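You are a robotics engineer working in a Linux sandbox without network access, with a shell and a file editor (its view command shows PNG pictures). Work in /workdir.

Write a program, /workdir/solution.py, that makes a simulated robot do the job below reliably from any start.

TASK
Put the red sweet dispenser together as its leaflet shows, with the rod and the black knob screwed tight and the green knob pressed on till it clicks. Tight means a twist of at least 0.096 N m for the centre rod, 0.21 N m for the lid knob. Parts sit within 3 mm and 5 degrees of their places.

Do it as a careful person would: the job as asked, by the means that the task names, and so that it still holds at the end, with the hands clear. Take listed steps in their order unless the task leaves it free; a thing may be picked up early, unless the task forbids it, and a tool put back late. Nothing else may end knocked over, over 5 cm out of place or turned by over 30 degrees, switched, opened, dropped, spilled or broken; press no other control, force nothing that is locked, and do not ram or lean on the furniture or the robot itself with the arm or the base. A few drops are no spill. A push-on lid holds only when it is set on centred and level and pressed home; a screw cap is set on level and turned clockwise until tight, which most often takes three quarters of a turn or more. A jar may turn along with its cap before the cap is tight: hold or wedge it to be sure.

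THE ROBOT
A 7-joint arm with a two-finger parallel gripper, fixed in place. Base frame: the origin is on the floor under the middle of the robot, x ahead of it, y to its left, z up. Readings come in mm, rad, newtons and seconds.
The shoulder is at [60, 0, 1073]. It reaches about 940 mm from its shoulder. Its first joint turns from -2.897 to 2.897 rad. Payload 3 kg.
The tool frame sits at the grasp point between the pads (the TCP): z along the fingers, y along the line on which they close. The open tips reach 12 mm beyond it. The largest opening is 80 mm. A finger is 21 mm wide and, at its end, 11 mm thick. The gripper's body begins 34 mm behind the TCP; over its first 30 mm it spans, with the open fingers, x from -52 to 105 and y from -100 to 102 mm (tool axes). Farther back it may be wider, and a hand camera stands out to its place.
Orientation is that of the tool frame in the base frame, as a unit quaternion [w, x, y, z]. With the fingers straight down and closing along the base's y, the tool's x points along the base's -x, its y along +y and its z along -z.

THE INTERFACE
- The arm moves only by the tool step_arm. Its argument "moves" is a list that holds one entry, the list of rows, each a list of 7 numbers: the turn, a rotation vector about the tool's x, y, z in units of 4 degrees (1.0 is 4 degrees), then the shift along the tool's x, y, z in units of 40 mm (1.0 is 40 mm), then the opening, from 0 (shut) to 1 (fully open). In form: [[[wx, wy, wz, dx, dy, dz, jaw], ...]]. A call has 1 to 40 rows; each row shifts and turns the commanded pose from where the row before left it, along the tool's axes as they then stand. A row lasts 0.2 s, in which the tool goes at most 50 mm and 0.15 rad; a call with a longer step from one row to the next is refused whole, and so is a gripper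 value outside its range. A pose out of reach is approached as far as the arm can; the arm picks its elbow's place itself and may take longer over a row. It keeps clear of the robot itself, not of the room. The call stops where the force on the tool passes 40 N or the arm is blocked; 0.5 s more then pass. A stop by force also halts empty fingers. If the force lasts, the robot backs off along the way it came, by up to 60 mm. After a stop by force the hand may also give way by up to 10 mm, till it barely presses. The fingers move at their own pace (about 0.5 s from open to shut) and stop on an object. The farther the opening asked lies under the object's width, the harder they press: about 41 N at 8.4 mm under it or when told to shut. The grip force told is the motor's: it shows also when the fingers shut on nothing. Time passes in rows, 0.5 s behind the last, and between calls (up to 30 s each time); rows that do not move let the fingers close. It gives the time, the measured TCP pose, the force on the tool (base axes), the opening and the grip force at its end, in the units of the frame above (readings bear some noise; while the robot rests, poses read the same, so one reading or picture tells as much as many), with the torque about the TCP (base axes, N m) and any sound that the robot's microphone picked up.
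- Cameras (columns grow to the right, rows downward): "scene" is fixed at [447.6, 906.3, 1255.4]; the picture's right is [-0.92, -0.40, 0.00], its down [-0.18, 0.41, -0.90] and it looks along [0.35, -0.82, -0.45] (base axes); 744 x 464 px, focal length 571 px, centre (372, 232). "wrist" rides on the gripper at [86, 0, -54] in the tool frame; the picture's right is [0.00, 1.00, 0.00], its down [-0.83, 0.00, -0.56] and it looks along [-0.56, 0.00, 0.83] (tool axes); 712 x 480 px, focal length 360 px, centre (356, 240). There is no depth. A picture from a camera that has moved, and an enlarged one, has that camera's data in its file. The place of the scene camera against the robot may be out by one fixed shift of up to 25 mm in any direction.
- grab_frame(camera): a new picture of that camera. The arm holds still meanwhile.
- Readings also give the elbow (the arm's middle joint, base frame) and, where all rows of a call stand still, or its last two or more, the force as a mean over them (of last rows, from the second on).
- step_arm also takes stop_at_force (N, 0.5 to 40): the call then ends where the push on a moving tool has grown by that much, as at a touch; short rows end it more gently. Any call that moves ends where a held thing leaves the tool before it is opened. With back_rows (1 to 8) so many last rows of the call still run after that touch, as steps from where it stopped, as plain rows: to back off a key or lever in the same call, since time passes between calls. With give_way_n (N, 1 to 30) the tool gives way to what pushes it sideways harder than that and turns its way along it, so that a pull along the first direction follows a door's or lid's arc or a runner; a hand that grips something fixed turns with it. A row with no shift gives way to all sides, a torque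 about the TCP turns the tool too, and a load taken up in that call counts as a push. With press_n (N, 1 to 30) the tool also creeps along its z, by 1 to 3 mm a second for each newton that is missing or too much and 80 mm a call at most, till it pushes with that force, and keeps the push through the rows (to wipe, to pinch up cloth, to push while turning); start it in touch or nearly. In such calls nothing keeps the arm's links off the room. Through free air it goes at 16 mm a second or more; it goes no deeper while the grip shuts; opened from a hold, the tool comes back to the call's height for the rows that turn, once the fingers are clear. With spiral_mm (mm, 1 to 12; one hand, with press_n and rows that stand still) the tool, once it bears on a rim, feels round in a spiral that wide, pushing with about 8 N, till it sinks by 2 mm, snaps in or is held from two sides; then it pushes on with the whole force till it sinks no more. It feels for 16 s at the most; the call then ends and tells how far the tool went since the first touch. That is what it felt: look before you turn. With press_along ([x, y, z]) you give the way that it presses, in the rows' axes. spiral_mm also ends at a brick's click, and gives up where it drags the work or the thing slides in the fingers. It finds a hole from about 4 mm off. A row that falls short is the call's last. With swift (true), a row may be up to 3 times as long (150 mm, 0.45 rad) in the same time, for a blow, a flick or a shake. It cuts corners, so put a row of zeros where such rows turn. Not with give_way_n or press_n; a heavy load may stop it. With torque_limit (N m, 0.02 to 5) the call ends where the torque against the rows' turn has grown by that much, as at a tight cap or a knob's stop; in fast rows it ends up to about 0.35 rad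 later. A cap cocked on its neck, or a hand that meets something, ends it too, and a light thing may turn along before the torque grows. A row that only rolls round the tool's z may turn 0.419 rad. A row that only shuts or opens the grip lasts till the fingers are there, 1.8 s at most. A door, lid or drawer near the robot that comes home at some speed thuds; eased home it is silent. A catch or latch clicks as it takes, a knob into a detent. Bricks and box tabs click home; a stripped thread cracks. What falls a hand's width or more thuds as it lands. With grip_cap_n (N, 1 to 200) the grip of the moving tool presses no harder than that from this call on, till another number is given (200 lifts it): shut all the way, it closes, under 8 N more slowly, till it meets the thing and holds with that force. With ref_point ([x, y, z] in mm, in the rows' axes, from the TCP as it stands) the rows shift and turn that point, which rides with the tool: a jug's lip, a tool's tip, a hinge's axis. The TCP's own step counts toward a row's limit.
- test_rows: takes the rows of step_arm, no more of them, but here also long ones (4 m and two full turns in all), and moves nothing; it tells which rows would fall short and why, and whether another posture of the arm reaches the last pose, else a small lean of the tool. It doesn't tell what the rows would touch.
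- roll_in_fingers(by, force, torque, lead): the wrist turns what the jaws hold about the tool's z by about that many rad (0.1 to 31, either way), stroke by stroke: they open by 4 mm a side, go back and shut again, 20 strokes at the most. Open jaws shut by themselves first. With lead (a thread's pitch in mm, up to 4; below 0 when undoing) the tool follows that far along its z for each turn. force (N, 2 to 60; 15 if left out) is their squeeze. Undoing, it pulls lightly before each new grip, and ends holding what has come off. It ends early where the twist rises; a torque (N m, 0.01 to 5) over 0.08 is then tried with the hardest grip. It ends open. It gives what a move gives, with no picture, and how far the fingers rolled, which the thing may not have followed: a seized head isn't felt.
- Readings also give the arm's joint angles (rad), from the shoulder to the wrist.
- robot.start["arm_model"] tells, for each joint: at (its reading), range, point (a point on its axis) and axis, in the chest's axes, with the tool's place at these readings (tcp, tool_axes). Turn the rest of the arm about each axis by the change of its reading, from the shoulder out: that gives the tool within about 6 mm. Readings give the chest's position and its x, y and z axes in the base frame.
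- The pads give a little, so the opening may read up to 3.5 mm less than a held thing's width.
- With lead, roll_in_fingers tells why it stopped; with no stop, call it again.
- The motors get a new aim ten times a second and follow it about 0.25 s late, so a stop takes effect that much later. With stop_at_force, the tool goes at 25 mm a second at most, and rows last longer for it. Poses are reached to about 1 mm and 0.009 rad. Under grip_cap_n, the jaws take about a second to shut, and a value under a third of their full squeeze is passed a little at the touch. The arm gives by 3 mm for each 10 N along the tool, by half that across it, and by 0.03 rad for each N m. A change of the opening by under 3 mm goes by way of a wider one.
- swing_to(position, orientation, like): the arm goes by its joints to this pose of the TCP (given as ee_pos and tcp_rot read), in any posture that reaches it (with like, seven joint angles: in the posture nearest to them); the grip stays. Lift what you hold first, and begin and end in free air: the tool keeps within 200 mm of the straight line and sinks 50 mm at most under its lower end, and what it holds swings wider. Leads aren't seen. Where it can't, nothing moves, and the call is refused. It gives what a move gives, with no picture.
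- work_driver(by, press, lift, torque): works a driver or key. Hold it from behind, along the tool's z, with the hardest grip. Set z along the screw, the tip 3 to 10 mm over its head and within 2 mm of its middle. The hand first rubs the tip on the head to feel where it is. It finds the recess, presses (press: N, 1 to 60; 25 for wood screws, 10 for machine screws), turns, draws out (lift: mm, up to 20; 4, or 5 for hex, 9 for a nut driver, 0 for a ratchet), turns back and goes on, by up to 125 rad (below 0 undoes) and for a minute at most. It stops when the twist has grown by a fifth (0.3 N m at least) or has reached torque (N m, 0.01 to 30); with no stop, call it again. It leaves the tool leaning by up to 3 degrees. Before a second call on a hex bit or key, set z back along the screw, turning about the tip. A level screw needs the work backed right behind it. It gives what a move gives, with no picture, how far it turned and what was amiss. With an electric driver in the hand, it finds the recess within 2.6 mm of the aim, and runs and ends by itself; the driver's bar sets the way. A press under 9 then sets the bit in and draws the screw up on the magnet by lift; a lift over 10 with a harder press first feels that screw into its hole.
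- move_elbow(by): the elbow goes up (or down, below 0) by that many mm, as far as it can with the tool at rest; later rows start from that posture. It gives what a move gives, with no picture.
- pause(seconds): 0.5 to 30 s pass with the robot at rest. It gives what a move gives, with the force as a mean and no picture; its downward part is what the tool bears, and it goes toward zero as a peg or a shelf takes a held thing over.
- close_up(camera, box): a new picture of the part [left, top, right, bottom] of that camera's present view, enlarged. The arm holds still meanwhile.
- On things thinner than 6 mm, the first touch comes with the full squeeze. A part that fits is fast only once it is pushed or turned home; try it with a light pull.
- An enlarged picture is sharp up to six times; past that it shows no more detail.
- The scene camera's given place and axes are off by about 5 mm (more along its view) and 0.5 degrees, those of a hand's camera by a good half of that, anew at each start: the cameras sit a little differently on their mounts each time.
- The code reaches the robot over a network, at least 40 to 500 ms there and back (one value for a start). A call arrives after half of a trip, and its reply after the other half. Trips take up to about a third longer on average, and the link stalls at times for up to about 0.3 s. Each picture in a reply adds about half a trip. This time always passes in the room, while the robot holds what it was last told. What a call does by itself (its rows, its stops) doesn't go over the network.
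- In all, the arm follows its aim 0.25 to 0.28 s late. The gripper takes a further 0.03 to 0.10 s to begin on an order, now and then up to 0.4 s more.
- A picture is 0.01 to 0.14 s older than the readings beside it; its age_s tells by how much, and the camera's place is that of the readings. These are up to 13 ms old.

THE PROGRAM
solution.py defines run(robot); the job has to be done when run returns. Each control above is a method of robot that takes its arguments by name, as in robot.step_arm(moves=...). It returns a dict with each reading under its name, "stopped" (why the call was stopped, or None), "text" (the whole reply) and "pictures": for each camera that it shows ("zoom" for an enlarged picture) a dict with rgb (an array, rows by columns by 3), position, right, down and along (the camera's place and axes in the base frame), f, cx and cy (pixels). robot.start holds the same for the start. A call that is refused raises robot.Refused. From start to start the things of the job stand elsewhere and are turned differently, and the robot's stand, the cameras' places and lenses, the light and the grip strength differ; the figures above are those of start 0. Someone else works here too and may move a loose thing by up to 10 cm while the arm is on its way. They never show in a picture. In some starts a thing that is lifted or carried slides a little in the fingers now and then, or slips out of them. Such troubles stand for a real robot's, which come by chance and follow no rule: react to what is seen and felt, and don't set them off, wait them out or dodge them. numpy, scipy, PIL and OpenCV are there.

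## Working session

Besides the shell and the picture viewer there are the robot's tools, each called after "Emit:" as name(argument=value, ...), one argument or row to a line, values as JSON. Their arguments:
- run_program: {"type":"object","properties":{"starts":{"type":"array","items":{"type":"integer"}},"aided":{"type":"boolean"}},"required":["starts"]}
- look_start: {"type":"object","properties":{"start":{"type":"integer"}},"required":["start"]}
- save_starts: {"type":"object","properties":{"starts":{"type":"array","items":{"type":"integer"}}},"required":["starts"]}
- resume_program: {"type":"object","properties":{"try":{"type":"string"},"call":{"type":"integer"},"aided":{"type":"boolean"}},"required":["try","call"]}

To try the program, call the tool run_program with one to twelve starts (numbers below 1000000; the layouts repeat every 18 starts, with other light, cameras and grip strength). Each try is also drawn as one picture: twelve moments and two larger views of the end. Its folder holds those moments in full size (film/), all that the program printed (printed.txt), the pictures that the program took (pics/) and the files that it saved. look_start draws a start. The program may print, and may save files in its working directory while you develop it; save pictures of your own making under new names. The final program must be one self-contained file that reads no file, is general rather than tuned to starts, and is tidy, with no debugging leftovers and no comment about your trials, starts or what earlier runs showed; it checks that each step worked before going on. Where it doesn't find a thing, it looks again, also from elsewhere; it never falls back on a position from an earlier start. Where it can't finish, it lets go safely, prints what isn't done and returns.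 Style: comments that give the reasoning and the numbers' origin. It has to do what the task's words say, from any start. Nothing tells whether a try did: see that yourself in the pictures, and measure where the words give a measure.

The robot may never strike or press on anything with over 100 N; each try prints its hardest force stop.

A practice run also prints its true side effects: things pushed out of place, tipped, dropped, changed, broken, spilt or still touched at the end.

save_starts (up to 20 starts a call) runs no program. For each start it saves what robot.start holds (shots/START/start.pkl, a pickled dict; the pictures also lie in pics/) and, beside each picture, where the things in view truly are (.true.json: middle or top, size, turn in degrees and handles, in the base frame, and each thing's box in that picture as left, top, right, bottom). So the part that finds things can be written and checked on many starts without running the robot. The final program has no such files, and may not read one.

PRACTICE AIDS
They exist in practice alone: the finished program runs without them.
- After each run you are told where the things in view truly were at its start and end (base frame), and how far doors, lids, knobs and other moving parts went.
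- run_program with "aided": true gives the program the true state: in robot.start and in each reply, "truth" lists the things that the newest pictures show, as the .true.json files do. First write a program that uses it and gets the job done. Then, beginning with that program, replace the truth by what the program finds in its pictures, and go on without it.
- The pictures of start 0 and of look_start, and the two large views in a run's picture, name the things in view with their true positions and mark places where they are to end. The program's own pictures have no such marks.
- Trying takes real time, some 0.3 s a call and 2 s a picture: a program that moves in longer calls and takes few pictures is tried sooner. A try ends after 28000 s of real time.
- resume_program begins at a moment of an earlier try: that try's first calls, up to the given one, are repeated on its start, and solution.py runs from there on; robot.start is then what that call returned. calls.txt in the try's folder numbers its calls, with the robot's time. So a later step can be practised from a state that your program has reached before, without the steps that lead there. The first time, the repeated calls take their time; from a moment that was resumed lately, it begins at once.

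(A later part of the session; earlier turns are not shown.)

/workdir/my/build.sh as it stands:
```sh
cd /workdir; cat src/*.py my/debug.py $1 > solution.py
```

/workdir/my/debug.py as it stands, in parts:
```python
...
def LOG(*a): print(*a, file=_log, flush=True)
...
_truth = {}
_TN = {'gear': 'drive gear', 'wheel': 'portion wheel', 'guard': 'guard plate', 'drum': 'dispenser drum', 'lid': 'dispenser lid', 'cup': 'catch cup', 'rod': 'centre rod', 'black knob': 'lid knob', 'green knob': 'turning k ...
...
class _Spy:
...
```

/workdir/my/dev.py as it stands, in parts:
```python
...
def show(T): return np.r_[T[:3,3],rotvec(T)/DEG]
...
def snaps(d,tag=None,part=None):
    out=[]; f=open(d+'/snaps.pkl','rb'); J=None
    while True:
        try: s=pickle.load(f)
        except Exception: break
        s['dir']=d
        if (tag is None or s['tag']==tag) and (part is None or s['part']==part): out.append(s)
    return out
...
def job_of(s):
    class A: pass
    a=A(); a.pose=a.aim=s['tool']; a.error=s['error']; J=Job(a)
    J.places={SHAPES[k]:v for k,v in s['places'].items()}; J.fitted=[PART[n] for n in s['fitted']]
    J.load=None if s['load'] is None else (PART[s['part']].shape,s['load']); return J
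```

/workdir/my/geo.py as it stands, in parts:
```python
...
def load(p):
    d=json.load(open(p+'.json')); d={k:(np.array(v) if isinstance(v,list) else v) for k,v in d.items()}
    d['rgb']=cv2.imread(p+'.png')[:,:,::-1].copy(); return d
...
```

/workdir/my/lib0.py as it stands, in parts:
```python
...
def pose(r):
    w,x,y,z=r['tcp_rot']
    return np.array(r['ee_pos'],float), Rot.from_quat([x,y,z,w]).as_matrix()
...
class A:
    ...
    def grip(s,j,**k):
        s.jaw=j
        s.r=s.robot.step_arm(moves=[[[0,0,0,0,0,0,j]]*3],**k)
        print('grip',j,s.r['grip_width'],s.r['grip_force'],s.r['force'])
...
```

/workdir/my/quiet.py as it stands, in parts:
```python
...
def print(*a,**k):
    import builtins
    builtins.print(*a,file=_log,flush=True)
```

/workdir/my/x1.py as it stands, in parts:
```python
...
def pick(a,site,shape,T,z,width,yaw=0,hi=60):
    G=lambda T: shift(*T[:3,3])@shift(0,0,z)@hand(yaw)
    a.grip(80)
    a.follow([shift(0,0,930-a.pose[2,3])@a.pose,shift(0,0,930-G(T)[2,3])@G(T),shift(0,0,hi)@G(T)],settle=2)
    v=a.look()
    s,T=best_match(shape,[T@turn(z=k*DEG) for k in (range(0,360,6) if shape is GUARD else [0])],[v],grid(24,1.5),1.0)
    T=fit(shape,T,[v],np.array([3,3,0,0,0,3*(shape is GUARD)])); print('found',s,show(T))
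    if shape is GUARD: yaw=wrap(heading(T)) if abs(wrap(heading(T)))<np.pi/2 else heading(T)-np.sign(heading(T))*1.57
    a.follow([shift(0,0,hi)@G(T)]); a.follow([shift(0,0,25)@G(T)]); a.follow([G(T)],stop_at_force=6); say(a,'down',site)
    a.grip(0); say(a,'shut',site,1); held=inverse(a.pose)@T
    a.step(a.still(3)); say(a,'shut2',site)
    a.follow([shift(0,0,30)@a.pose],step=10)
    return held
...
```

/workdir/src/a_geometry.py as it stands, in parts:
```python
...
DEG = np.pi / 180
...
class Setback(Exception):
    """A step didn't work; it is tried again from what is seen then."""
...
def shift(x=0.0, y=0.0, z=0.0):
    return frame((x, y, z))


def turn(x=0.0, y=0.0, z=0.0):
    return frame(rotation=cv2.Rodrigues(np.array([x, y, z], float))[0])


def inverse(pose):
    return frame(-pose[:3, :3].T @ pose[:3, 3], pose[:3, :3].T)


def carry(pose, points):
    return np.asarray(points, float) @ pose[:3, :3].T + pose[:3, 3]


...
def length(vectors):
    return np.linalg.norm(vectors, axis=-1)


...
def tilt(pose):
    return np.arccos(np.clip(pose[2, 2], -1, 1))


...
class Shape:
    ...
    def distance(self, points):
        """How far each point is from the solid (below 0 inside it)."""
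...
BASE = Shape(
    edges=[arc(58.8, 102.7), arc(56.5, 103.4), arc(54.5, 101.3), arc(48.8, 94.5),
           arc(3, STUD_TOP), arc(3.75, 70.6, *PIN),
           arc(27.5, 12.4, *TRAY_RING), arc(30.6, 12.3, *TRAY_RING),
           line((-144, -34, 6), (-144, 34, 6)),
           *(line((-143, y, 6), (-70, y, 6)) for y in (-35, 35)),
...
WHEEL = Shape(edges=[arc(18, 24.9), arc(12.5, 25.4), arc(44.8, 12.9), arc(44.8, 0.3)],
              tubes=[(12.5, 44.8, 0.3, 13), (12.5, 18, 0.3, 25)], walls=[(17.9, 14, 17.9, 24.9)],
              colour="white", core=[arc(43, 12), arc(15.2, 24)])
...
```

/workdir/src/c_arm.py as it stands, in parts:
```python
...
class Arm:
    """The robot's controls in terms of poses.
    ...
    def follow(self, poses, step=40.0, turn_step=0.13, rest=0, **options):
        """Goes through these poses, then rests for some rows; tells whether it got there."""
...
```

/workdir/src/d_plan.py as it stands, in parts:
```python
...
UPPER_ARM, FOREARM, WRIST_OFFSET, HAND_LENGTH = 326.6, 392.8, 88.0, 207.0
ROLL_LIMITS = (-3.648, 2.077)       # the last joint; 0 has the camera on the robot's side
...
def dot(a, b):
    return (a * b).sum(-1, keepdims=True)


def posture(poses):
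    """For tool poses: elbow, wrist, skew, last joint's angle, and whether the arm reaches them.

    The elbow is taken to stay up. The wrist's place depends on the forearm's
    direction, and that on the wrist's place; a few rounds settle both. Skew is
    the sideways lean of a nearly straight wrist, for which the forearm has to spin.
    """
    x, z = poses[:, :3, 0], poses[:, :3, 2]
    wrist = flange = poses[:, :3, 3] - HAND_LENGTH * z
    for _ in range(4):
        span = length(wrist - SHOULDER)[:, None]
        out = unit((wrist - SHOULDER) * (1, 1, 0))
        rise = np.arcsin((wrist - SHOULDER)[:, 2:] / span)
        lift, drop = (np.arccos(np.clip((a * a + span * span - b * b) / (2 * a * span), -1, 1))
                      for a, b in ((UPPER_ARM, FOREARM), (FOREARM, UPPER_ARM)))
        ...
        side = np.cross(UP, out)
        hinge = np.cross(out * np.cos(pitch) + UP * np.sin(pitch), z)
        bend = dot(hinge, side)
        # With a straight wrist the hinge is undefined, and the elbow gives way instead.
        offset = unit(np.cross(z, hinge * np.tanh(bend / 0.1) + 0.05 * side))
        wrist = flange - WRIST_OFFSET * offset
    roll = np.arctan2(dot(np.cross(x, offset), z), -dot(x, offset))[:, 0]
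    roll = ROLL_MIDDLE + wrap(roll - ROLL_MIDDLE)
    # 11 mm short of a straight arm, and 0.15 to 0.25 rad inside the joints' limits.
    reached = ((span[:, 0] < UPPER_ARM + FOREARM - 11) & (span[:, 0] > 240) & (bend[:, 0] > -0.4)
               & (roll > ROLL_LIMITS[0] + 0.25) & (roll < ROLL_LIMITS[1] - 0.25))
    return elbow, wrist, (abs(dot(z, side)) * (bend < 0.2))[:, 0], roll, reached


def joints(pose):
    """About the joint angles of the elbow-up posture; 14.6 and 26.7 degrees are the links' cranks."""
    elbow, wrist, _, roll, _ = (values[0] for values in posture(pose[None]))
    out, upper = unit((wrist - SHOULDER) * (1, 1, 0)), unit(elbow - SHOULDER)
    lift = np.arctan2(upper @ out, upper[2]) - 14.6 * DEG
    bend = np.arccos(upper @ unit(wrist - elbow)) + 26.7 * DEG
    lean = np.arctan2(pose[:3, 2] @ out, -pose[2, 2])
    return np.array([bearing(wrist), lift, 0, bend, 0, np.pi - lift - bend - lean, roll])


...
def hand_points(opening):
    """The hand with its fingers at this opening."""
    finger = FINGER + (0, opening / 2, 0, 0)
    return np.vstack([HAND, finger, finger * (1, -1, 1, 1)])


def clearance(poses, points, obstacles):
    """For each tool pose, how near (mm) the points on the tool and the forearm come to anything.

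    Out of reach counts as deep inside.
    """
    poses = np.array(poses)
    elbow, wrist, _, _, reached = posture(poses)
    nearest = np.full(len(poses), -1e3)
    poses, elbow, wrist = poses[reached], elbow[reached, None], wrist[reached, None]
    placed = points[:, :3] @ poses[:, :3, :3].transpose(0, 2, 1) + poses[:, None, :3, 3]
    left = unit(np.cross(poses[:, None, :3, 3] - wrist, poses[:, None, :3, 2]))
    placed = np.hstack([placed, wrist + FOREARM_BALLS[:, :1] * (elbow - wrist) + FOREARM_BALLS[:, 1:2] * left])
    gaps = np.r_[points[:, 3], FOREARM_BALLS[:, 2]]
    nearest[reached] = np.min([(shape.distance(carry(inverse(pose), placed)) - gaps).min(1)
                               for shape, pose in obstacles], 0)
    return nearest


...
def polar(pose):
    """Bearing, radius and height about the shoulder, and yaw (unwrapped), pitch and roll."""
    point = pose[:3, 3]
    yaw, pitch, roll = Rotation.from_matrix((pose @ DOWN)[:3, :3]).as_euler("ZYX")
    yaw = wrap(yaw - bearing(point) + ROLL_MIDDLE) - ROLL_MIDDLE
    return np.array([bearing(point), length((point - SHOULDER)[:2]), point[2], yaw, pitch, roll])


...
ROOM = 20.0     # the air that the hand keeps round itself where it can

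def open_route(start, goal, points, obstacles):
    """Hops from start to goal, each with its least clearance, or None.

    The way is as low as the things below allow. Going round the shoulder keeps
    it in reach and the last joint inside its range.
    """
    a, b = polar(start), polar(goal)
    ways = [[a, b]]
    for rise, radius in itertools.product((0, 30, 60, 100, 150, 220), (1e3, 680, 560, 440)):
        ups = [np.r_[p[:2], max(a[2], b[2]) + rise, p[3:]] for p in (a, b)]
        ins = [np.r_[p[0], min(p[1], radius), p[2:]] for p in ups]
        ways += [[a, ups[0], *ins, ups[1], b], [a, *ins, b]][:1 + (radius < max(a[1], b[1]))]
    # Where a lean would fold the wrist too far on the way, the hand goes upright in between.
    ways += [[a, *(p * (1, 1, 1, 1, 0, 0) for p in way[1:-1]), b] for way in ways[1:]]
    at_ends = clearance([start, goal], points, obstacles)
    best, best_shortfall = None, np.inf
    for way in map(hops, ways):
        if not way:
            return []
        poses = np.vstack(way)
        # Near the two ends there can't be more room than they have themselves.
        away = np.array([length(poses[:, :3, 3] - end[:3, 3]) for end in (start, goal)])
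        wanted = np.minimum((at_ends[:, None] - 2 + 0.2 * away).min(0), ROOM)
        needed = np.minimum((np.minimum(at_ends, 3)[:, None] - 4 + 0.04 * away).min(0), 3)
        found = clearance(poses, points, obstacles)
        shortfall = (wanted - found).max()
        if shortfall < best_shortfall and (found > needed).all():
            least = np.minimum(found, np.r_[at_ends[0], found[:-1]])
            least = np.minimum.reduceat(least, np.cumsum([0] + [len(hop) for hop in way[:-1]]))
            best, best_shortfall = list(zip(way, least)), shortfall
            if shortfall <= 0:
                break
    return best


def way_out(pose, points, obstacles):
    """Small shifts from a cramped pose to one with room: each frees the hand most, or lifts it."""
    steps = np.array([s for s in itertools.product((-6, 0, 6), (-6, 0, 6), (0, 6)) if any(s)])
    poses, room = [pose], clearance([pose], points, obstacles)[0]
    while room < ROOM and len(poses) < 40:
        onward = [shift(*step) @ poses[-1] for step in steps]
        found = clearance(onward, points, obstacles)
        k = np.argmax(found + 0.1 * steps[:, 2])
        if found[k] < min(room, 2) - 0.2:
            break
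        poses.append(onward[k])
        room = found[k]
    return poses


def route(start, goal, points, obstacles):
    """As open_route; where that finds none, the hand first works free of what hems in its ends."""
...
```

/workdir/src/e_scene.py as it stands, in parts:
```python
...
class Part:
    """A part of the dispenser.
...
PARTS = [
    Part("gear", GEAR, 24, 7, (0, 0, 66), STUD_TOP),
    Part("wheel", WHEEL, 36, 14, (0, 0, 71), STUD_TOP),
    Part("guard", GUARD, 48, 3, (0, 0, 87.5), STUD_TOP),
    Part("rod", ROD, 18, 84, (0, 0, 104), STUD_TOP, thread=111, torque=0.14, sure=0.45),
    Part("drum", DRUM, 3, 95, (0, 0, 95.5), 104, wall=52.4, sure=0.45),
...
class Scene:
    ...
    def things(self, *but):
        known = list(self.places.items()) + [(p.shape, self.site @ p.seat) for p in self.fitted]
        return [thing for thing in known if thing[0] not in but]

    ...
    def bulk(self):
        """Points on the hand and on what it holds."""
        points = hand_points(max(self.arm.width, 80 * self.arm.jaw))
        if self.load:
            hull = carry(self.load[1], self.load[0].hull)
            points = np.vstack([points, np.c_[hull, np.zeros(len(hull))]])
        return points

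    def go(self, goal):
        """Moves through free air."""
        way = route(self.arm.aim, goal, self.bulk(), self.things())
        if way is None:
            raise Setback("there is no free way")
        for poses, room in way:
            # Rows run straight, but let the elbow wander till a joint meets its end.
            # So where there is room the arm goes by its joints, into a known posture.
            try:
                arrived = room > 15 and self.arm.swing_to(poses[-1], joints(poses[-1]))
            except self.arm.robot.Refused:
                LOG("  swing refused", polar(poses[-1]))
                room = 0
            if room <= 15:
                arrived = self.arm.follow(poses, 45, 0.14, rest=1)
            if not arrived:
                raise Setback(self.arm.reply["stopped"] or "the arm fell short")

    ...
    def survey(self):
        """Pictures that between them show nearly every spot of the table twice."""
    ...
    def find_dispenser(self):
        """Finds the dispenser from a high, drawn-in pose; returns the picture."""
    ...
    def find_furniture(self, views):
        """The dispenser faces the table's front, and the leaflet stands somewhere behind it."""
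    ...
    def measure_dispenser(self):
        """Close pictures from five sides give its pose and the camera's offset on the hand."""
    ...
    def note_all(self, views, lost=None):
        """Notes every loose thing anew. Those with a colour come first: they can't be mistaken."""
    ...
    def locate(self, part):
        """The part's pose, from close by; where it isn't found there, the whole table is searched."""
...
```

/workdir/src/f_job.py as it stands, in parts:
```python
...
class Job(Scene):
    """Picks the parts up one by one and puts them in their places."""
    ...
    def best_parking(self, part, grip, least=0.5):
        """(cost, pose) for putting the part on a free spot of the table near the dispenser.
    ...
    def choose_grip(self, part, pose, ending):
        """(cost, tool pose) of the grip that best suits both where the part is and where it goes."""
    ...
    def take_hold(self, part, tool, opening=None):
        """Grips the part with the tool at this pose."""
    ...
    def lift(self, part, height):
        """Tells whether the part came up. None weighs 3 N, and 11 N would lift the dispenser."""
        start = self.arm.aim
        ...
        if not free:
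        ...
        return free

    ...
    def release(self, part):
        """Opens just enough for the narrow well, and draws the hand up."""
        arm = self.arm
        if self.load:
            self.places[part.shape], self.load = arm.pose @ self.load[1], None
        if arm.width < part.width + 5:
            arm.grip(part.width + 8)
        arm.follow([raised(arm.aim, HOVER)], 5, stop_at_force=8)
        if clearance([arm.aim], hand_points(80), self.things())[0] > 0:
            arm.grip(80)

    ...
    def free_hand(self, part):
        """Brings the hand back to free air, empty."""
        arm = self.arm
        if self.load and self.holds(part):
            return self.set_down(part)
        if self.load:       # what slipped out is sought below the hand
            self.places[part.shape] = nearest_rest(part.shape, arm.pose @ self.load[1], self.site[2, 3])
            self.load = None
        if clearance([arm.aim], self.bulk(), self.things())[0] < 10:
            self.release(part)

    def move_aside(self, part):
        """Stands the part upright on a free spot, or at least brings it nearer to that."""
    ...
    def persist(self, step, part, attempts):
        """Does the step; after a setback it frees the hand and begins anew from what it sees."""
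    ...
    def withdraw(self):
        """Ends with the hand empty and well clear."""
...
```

View /workdir/runs/024_start24/film.png

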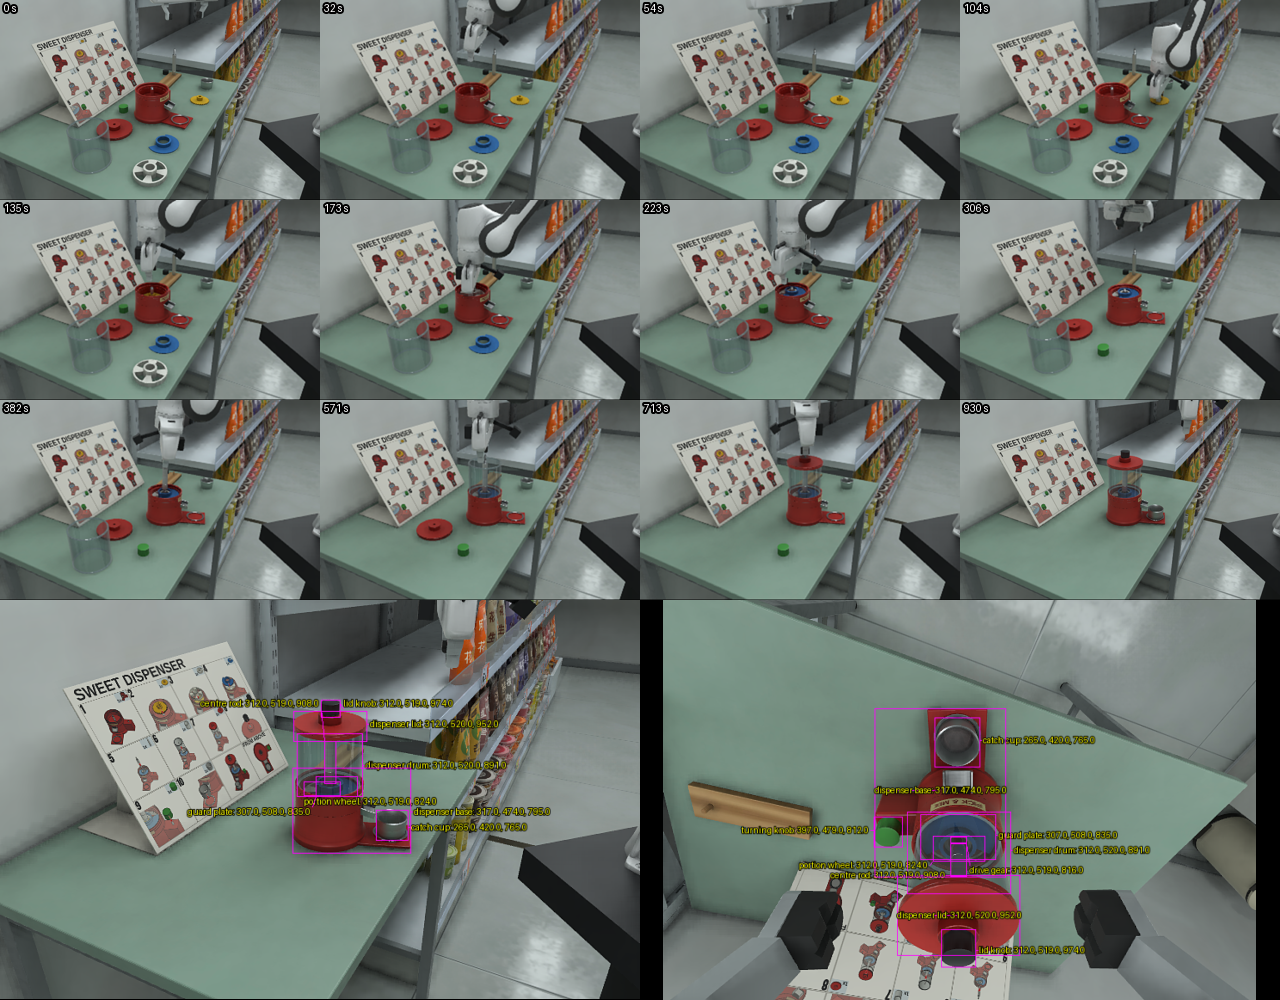

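```bash
cd /workdir && export OMP_NUM_THREADS=1 OPENBLAS_NUM_THREADS=1 && cat > my/t49.py <<'EOF'
exec(open('my/t34.py').read().split("if __name__")[0])
S=snaps('runs/024_start24','load','green knob'); s=S[1]; J=job_of(s); J.arm.width=33.7; J.arm.jaw=0
goal=S[2]['tool']; B=J.bulk()
way=route(s['tool'],goal,B,J.things())
for poses,room in way:
    print('hop',round(room,1))
    for p in poses:
        pts=carry(inverse(J.site)@p,B[:,:3]); d=BASE.distance(pts)-B[:,3]; k=d.argmin()
        print('   ',show(inverse(J.site)@p)[:3].round(),(polar(p)[3:]/DEG).round(),'base',d.min().round(1),B[k].round(),'all',clearance([p],B,J.things()).round(1),'arm-base',clearance([p],B[:1],[(BASE,J.site)]).round(1))
EOF
python3 my/t49.py; grep -h -A3 "isn't where it was" runs/024_start{20,29,34}/log.txt | cut -c1-150
```

```text
hop -1000.0
    [94. 48. 63.] [198. -13.  10.] base 18.1 [-32. -17. -37.   3.] all [18.1] arm-base [81.9]
    [89. 54. 63.] [193. -13.   9.] base 19.4 [-32.   0. -37.   3.] all [19.4] arm-base [93.5]
    [84. 59. 62.] [187. -13.   9.] base 18.5 [-32.  17. -37.   3.] all [18.5] arm-base [103.9]
    [79. 65. 62.] [181. -13.   9.] base 15.7 [-32.  34. -37.   3.] all [15.7] arm-base [105.]
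    [74. 71. 62.] [175. -13.   9.] base 10.1 [  0.  53. -76.  55.] all [10.1] arm-base [105.9]
    [69. 76. 61.] [169. -13.   9.] base 4.5 [  0.  53. -76.  55.] all [4.5] arm-base [106.6]
    [64. 82. 61.] [163. -13.   8.] base -0.6 [  0.  53. -76.  55.] all [-0.6] arm-base [106.9]
    [59. 87. 60.] [158. -13.   8.] base -5.2 [  0.  53. -76.  55.] all [-5.2] arm-base [107.]
    [54. 92. 60.] [152. -13.   8.] base -9.1 [  0.  53. -76.  55.] all [-9.1] arm-base [106.8]
    [49. 98. 60.] [146. -13.   8.] base -12.2 [  0.  53. -76.  55.] all [-12.2] arm-base [106.4]
    [ 43. 103.  59.] [140. -13.   7.] base -14.4 [  0.  53. -76.  55.] all [-14.4] arm-base [105.8]
    [ 38. 108.  59.] [134. -13.   7.] base -15.8 [  0.  53. -76.  55.] all [-15.8] arm-base [104.9]
    [ 33. 113.  59.] [129. -13.   7.] base -16.6 [  0.  53. -76.  55.] all [-16.6] arm-base [104.]
    [ 27. 118.  58.] [123. -13.   7.] base -16.5 [  0.  53. -76.  55.] all [-16.5] arm-base [102.9]
    [ 22. 123.  58.] [117. -13.   7.] base -15.6 [  0.  53. -76.  55.] all [-15.6] arm-base [101.7]
    [ 16. 128.  58.] [111. -13.   6.] base -13.4 [  0.  53. -76.  55.] all [-13.4] arm-base [100.5]
    [ 11. 132.  57.] [105. -13.   6.] base -9.7 [  0.  53. -76.  55.] all [-9.7] arm-base [99.4]
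hop -9.7
    [  5. 137.  57.] [ 99. -13.   6.] base -4.6 [  0.  53. -76.  55.] all [-4.6] arm-base [98.3]
    [ -0. 142.  57.] [ 94. -13.   6.] base 2.0 [  0.  53. -76.  55.] all [2.] arm-base [97.4]
    [ -6. 146.  56.] [ 88. -13.   6.] base -5.1 [109.  14. -49.   3.] all [-5.1] arm-base [96.8]
    [-12. 150.  56.] [ 82. -13.   5.] base -5.8 [ 94.  14. -49.   3.] all [-5.8] arm-base [96.6]
    [-17. 155.  56.] [ 76. -13.   5.] base -7.5 [ 94.  14. -49.   3.] all [-7.5] arm-base [96.9]
    [-23. 159.  55.] [ 70. -13.   5.] base -7.2 [109. -14. -49.   3.] all [-7.2] arm-base [97.8]
    [-29. 163.  55.] [ 65. -13.   5.] base -5.4 [109.  14. -49.   3.] all [-5.4] arm-base [99.3]
    [-34. 167.  55.] [ 59. -13.   5.] base -7.5 [109.   0. -60.   3.] all [-7.5] arm-base [101.4]
    [-40. 171.  54.] [ 53. -13.   4.] base -4.5 [109. -14. -71.   3.] all [-4.5] arm-base [104.2]
    [-46. 175.  54.] [ 47. -13.   4.] base 6.7 [109. -14. -82.   3.] all [6.7] arm-base [107.5]
    [-52. 179.  54.] [ 41. -13.   4.] base 21.0 [109. -14. -82.   3.] all [21.] arm-base [111.5]
    [-58. 183.  53.] [ 36. -13.   4.] base 35.3 [  42.  -42. -125.   42.] all [26.7] arm-base [113.2]
    [-64. 187.  53.] [ 30. -13.   4.] base 38.4 [  0. -53. -84.  55.] all [26.4] arm-base [105.9]
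    [-70. 190.  53.] [ 24. -13.   3.] base 37.7 [  32. -102.  -67.    3.] all [26.1] arm-base [99.]
    [-75. 194.  52.] [ 18. -13.   3.] base 36.2 [  32. -102.  -67.    3.] all [25.9] arm-base [92.9]
    [-81. 197.  52.] [ 12. -13.   3.] base 38.0 [  32. -102.  -67.    3.] all [25.6] arm-base [87.8]
    [-87. 201.  52.] [  6. -13.   3.] base 42.9 [  32. -102.  -67.    3.] all [25.3] arm-base [84.]
SETBACK guard it isn't where it was 79.9 [-93.1  174.45  66.81] 205.5
  likeliest guard [(0.97, [-35.0, 202.0, 0.0], 0), (0.97, [-35.0, 202.0, 0.0], 0), (0.92, [-39.0, 203.0, 0.0], 0)]
  free [-35.   201.72   0.08   0.05   0.09 -77.35]
inspect guard 0.03 0.96 [-34.93 201.65   0.  ] 0 true[-0.6 -1.2 -0.9]
--
SETBACK gear it isn't where it was 80.1 [ -60.68 -191.7    70.39] 93.9
  likeliest gear [(0.93, [-43.0, -284.0, 0.0], 0), (0.93, [-43.0, -284.0, 0.0], 0), (0.22, [-33.0, -298.0, 0.0], 0)]
  free [ -42.59 -283.69    0.21   -0.22    0.4   -44.85]
inspect gear 0.0 0.86 [ -42.4  -283.58    0.  ] 0 true[0.6 0.9 0. ]
--
SETBACK gear it isn't where it was 80.1 [ -19.44 -210.81   69.46] 96.9
  likeliest gear [(0.91, [-104.0, -165.0, 0.0], 0), (0.27, [-80.0, -164.0, 0.0], 0), (0.25, [-81.0, -164.0, 0.0], 0)]
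  free [-104.2  -165.22   -0.27   -0.58    0.54  -44.91]
inspect gear 0.0 0.87 [-104.08 -165.14    0.  ] 0 true[-0.3 -0.1 -0.1]
```

```bash
cd /workdir && export OMP_NUM_THREADS=1 OPENBLAS_NUM_THREADS=1 && python3 - <<'EOF'
import re
s=open('src/d_plan.py').read()
s=s.replace('''"""For tool poses: elbow, wrist, skew, last joint's angle, and whether the arm reaches them.

    The elbow is taken to stay up. The wrist's place depends on the forearm's
    direction, and that on the wrist's place; a few rounds settle both. Skew is
    the sideways lean of a nearly straight wrist, for which the forearm has to spin.
    """''','''"""For tool poses: elbow, wrist, skew, last joint's angle, and strain.

    The elbow is taken to stay up. The wrist's place depends on the forearm's
    direction, and that on the wrist's place; a few rounds settle both. Skew is
    the sideways lean of a nearly straight wrist, for which the forearm has to
    spin. Strain is 1 at the end of the arm's range and 0 a safe margin before it.
    """''')
a=s.index("    # 11 mm short of a straight arm"); b=s.index("def joints(pose)")
s=s[:a]+'''    strain = 1 - np.min([(UPPER_ARM + FOREARM - span[:, 0]) / 11, (span[:, 0] - 200) / 40,
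                         (bend[:, 0] + 0.55) / 0.15, (roll - ROLL_LIMITS[0]) / 0.25,
                         (ROLL_LIMITS[1] - roll) / 0.25], 0)
    return elbow, wrist, (abs(dot(z, side)) * (bend < 0.2))[:, 0], roll, strain


'''+s[b:]
s=s.replace('''def clearance(poses, points, obstacles):
    """For each tool pose, how near (mm) the points on the tool and the forearm come to anything.

    Out of reach counts as deep inside.
    """
    poses = np.array(poses)
    elbow, wrist, _, _, reached = posture(poses)
    nearest = np.full(len(poses), -1e3)
''','''def clearance(poses, points, obstacles, most_strain=0.0):
    """For each tool pose, how near (mm) the points on the tool and the forearm come to anything.

    Out of reach counts as infinitely deep inside.
    """
    poses = np.array(poses)
    elbow, wrist, _, _, strain = posture(poses)
    nearest, reached = np.full(len(poses), -np.inf), strain < most_strain
''')
a=s.index("    at_ends = clearance([start, goal], points, obstacles)"); b=s.index("        shortfall = (wanted - found).max()")
s=s[:a]+'''    strain = strain_allowed(start)
    at_ends = clearance([start, goal], points, obstacles, strain)[:, None]
    best, best_shortfall = None, np.inf
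    for way in map(hops, ways if np.isfinite(at_ends).all() else []):
        if not way:
            return []
        poses = np.vstack(way)
        # Near the two ends there can't be more room than they have themselves.
        away = np.array([length(poses[:, :3, 3] - end[:3, 3]) for end in (start, goal)])
        wanted = (at_ends - 2 + 0.2 * away).min(0).clip(max=ROOM)
        needed = (at_ends.clip(0, 3) - 4 + 0.04 * away + (at_ends + 0.3 * away).clip(max=0)).min(0).clip(max=3)
        found = clearance(poses, points, obstacles, strain)
'''+s[b:]
s=s.replace("np.r_[at_ends[0], found[:-1]]","np.r_[at_ends[0], found[:-1]]")
s=s.replace('''def open_route(start, goal, points, obstacles):''','''def strain_allowed(pose):
    """On the way a part of the margin may be used up, and as much as the arm uses already."""
    return max(posture(pose[None])[4][0], 0) + 0.3


def open_route(start, goal, points, obstacles):''')
s=s.replace('''    poses, room = [pose], clearance([pose], points, obstacles)[0]
''','''    strain = strain_allowed(pose)
    poses, room = [pose], clearance([pose], points, obstacles, strain)[0]
''').replace("        found = clearance(onward, points, obstacles)\n","        found = clearance(onward, points, obstacles, strain)\n")
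open('src/d_plan.py','w').write(s)
s=open('src/e_scene.py').read()
s=s.replace('''            if room <= 15:
                arrived = self.arm.follow(poses, 45, 0.14, rest=1)
''','''            if room <= 15:
                # Where it is tight the hand feels its way; 8 N would shift the dispenser.
                arrived = self.arm.follow(poses, 45, 0.14, rest=1, **{"stop_at_force": 6} if room < 8 else {})
''')
open('src/e_scene.py','w').write(s)
s=open('src/f_job.py').read()
s=s.replace("        if clearance([arm.aim], hand_points(80), self.things())[0] > 0:","        if clearance([arm.aim], hand_points(80), self.things(), np.inf)[0] > 0:")
s=s.replace("        if clearance([arm.aim], self.bulk(), self.things())[0] < 10:","        if clearance([arm.aim], self.bulk(), self.things(), np.inf)[0] < 10:")
open('src/f_job.py','w').write(s)
s=open('src/e_scene.py').read()
s=s.replace('Part("wheel", WHEEL, 36, 14,','Part("wheel", WHEEL, 36, 15,')
open('src/e_scene.py','w').write(s)
EOF
grep -n "clearance(" src/*.py | cut -c1-170; python3 my/t49.py | cut -c1-130 | awk '/hop/{print; next} NR%3==0{print}'
```

```text
src/d_plan.py:87:def clearance(poses, points, obstacles, most_strain=0.0):
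src/d_plan.py:161:    at_ends = clearance([start, goal], points, obstacles, strain)[:, None]
src/d_plan.py:171:        found = clearance(poses, points, obstacles, strain)
src/d_plan.py:186:    poses, room = [pose], clearance([pose], points, obstacles, strain)[0]
src/d_plan.py:189:        found = clearance(onward, points, obstacles, strain)
src/e_scene.py:155:        return poses[clearance(poses, points, self.things()) > 25]
src/e_scene.py:270:            if clearance([goal], hand_points(80), self.things())[0] > 10:
src/f_job.py:41:            rooms = np.array([clearance(above, body, obstacles), clearance(above, fingers, around),
src/f_job.py:42:                              clearance(above, fingers, [(TABLE, self.places[TABLE])])])
src/f_job.py:144:            room = min(clearance([raised(tool, rise) for rise in (0, 20, HOVER)], points, obstacles).min(),
src/f_job.py:145:                       clearance([tool], points, [(TABLE, self.places[TABLE])])[0] + 3)
src/f_job.py:253:        if clearance([arm.aim], hand_points(80), self.things(), np.inf)[0] > 0:
src/f_job.py:498:        if clearance([arm.aim], self.bulk(), self.things(), np.inf)[0] < 10:
hop 14.6
    [ 99.  42. 103.] [204. -13.  10.] base 27.0 [-19.  -8.   8.   0.] all [-inf] arm-base [-inf]
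hop 20.4
    [ 94.  48. 123.] [198. -13.  10.] base 25.8 [-15.  -6.  30.   0.] all [25.8] arm-base [124.]
    [ 79.  65. 123.] [181. -13.   9.] base 20.7 [-16.   4.  30.   0.] all [20.7] arm-base [149.1]
    [ 64.  82. 123.] [163. -13.   8.] base 21.9 [-12.  11.  29.   0.] all [21.9] arm-base [168.8]
    [ 49.  98. 123.] [146. -13.   8.] base 23.9 [-10.  29.  11.   0.] all [23.9] arm-base [169.3]
    [ 33. 113. 123.] [129. -13.   7.] base 29.9 [10. 29. 11.  0.] all [29.9] arm-base [167.7]
    [ 16. 128. 123.] [111. -13.   6.] base 39.6 [10. 41. -3.  0.] all [39.6] arm-base [165.]
hop 39.5
    [  5. 137. 123.] [ 99. -13.   6.] base 47.8 [109.  14. -49.   3.] all [47.8] arm-base [162.9]
    [-12. 150. 123.] [ 82. -13.   5.] base 40.6 [109.   0. -49.   3.] all [40.6] arm-base [160.6]
    [-29. 163. 123.] [ 65. -13.   5.] base 40.0 [109. -14. -49.   3.] all [40.] arm-base [160.9]
    [-46. 175. 123.] [ 47. -13.   4.] base 42.1 [109. -14. -49.   3.] all [42.1] arm-base [165.1]
    [-64. 187. 123.] [ 30. -13.   4.] base 64.2 [  32. -102.  -37.    3.] all [64.2] arm-base [149.1]
    [-81. 197. 123.] [ 12. -13.   3.] base 60.6 [  32. -102.  -37.    3.] all [60.6] arm-base [137.6]
hop 25.3
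    [-87. 201. 105.] [  6. -13.   3.] base 53.2 [  32. -102.  -37.    3.] all [53.2] arm-base [120.8]
    [-87. 201.  52.] [  6. -13.   3.] base 42.9 [  32. -102.  -67.    3.] all [25.3] arm-base [84.]
```

```bash
cd /workdir && export OMP_NUM_THREADS=1 OPENBLAS_NUM_THREADS=1 && python3 - <<'EOF'
s=open('src/e_scene.py').read()
s=s.replace('''**{"stop_at_force": 6} if room < 8 else {})''','''stop_at_force=6)''')
open('src/e_scene.py','w').write(s)
EOF
cat > my/x_drop.py <<'EOF'


def _practice(robot):
    """Lets parts fall from a leaning hand over a free spot, and stands them up again."""
    J = Job(Arm(robot)); arm = J.arm
    rng = np.random.default_rng(int(abs(robot.start["pictures"]["wrist"]["f"]) * 1000 + robot.start["ee_pos"][0] * 10))
    first = J.find_dispenser(); J.find_furniture([first]); J.measure_dispenser()
    views = [first] + J.survey(); J.find_furniture(views); J.note_all(views)
    P = {p.name: p for p in PARTS}
    names = ["black knob", "green knob", "rod", "cup"]; rng.shuffle(names)
    def drop(part):
        pose = J.locate(part)
        cost, tool = J.choose_grip(part, pose, J.best_parking)
        if tool is None: raise KeyError
        J.take_hold(part, tool); J.lift(part, 40)
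        cost, stand = J.best_parking(part, inverse(J.load[1]))
        for _ in range(50):
            lean = rng.uniform(25, 60) * DEG * rng.choice([-1, 1])
            goal = shift(z=rng.uniform(50, 160)) @ stand @ inverse(J.load[1]) @ turn(y=lean)
            if clearance([goal], J.bulk(), J.things())[0] > 15: break
        J.go(goal); arm.grip(80); arm.follow([arm.aim], rest=5); arm.grip(0)
        LOG("DROPPED", part.name, round(lean / DEG), show(inverse(J.site) @ arm.pose)[:3], arm.reply["time"])
        J.free_hand(part)
    def stand(part):
        pose = J.locate(part)
        if tilt(pose) > 6 * DEG:
            J.move_aside(part); raise Setback("stood")
    for name in names:
        part = P[name]
        try:
            J.persist(drop, part, 3); J.persist(stand, part, 7)
            t = _truth.get(_TN[name], {})
            LOG("RESULT", name, "upright", t.get("tilt", 0), arm.reply["time"]); print(name, "upright; true tilt", t.get("tilt", 0), round(arm.reply["time"]))
        except KeyError:
            print(name, "skipped")
        except Setback as e:
            LOG("RESULT", name, "FAILED", e); print(name, "FAILED", e, round(arm.reply["time"]))
    J.withdraw()


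def run(robot):
    _practice(_Spy(robot))
EOF
sh my/build.sh my/x_drop.py && python3 -c "import solution" && rm -f log.txt snaps.pkl
```

```text
(no output)
```

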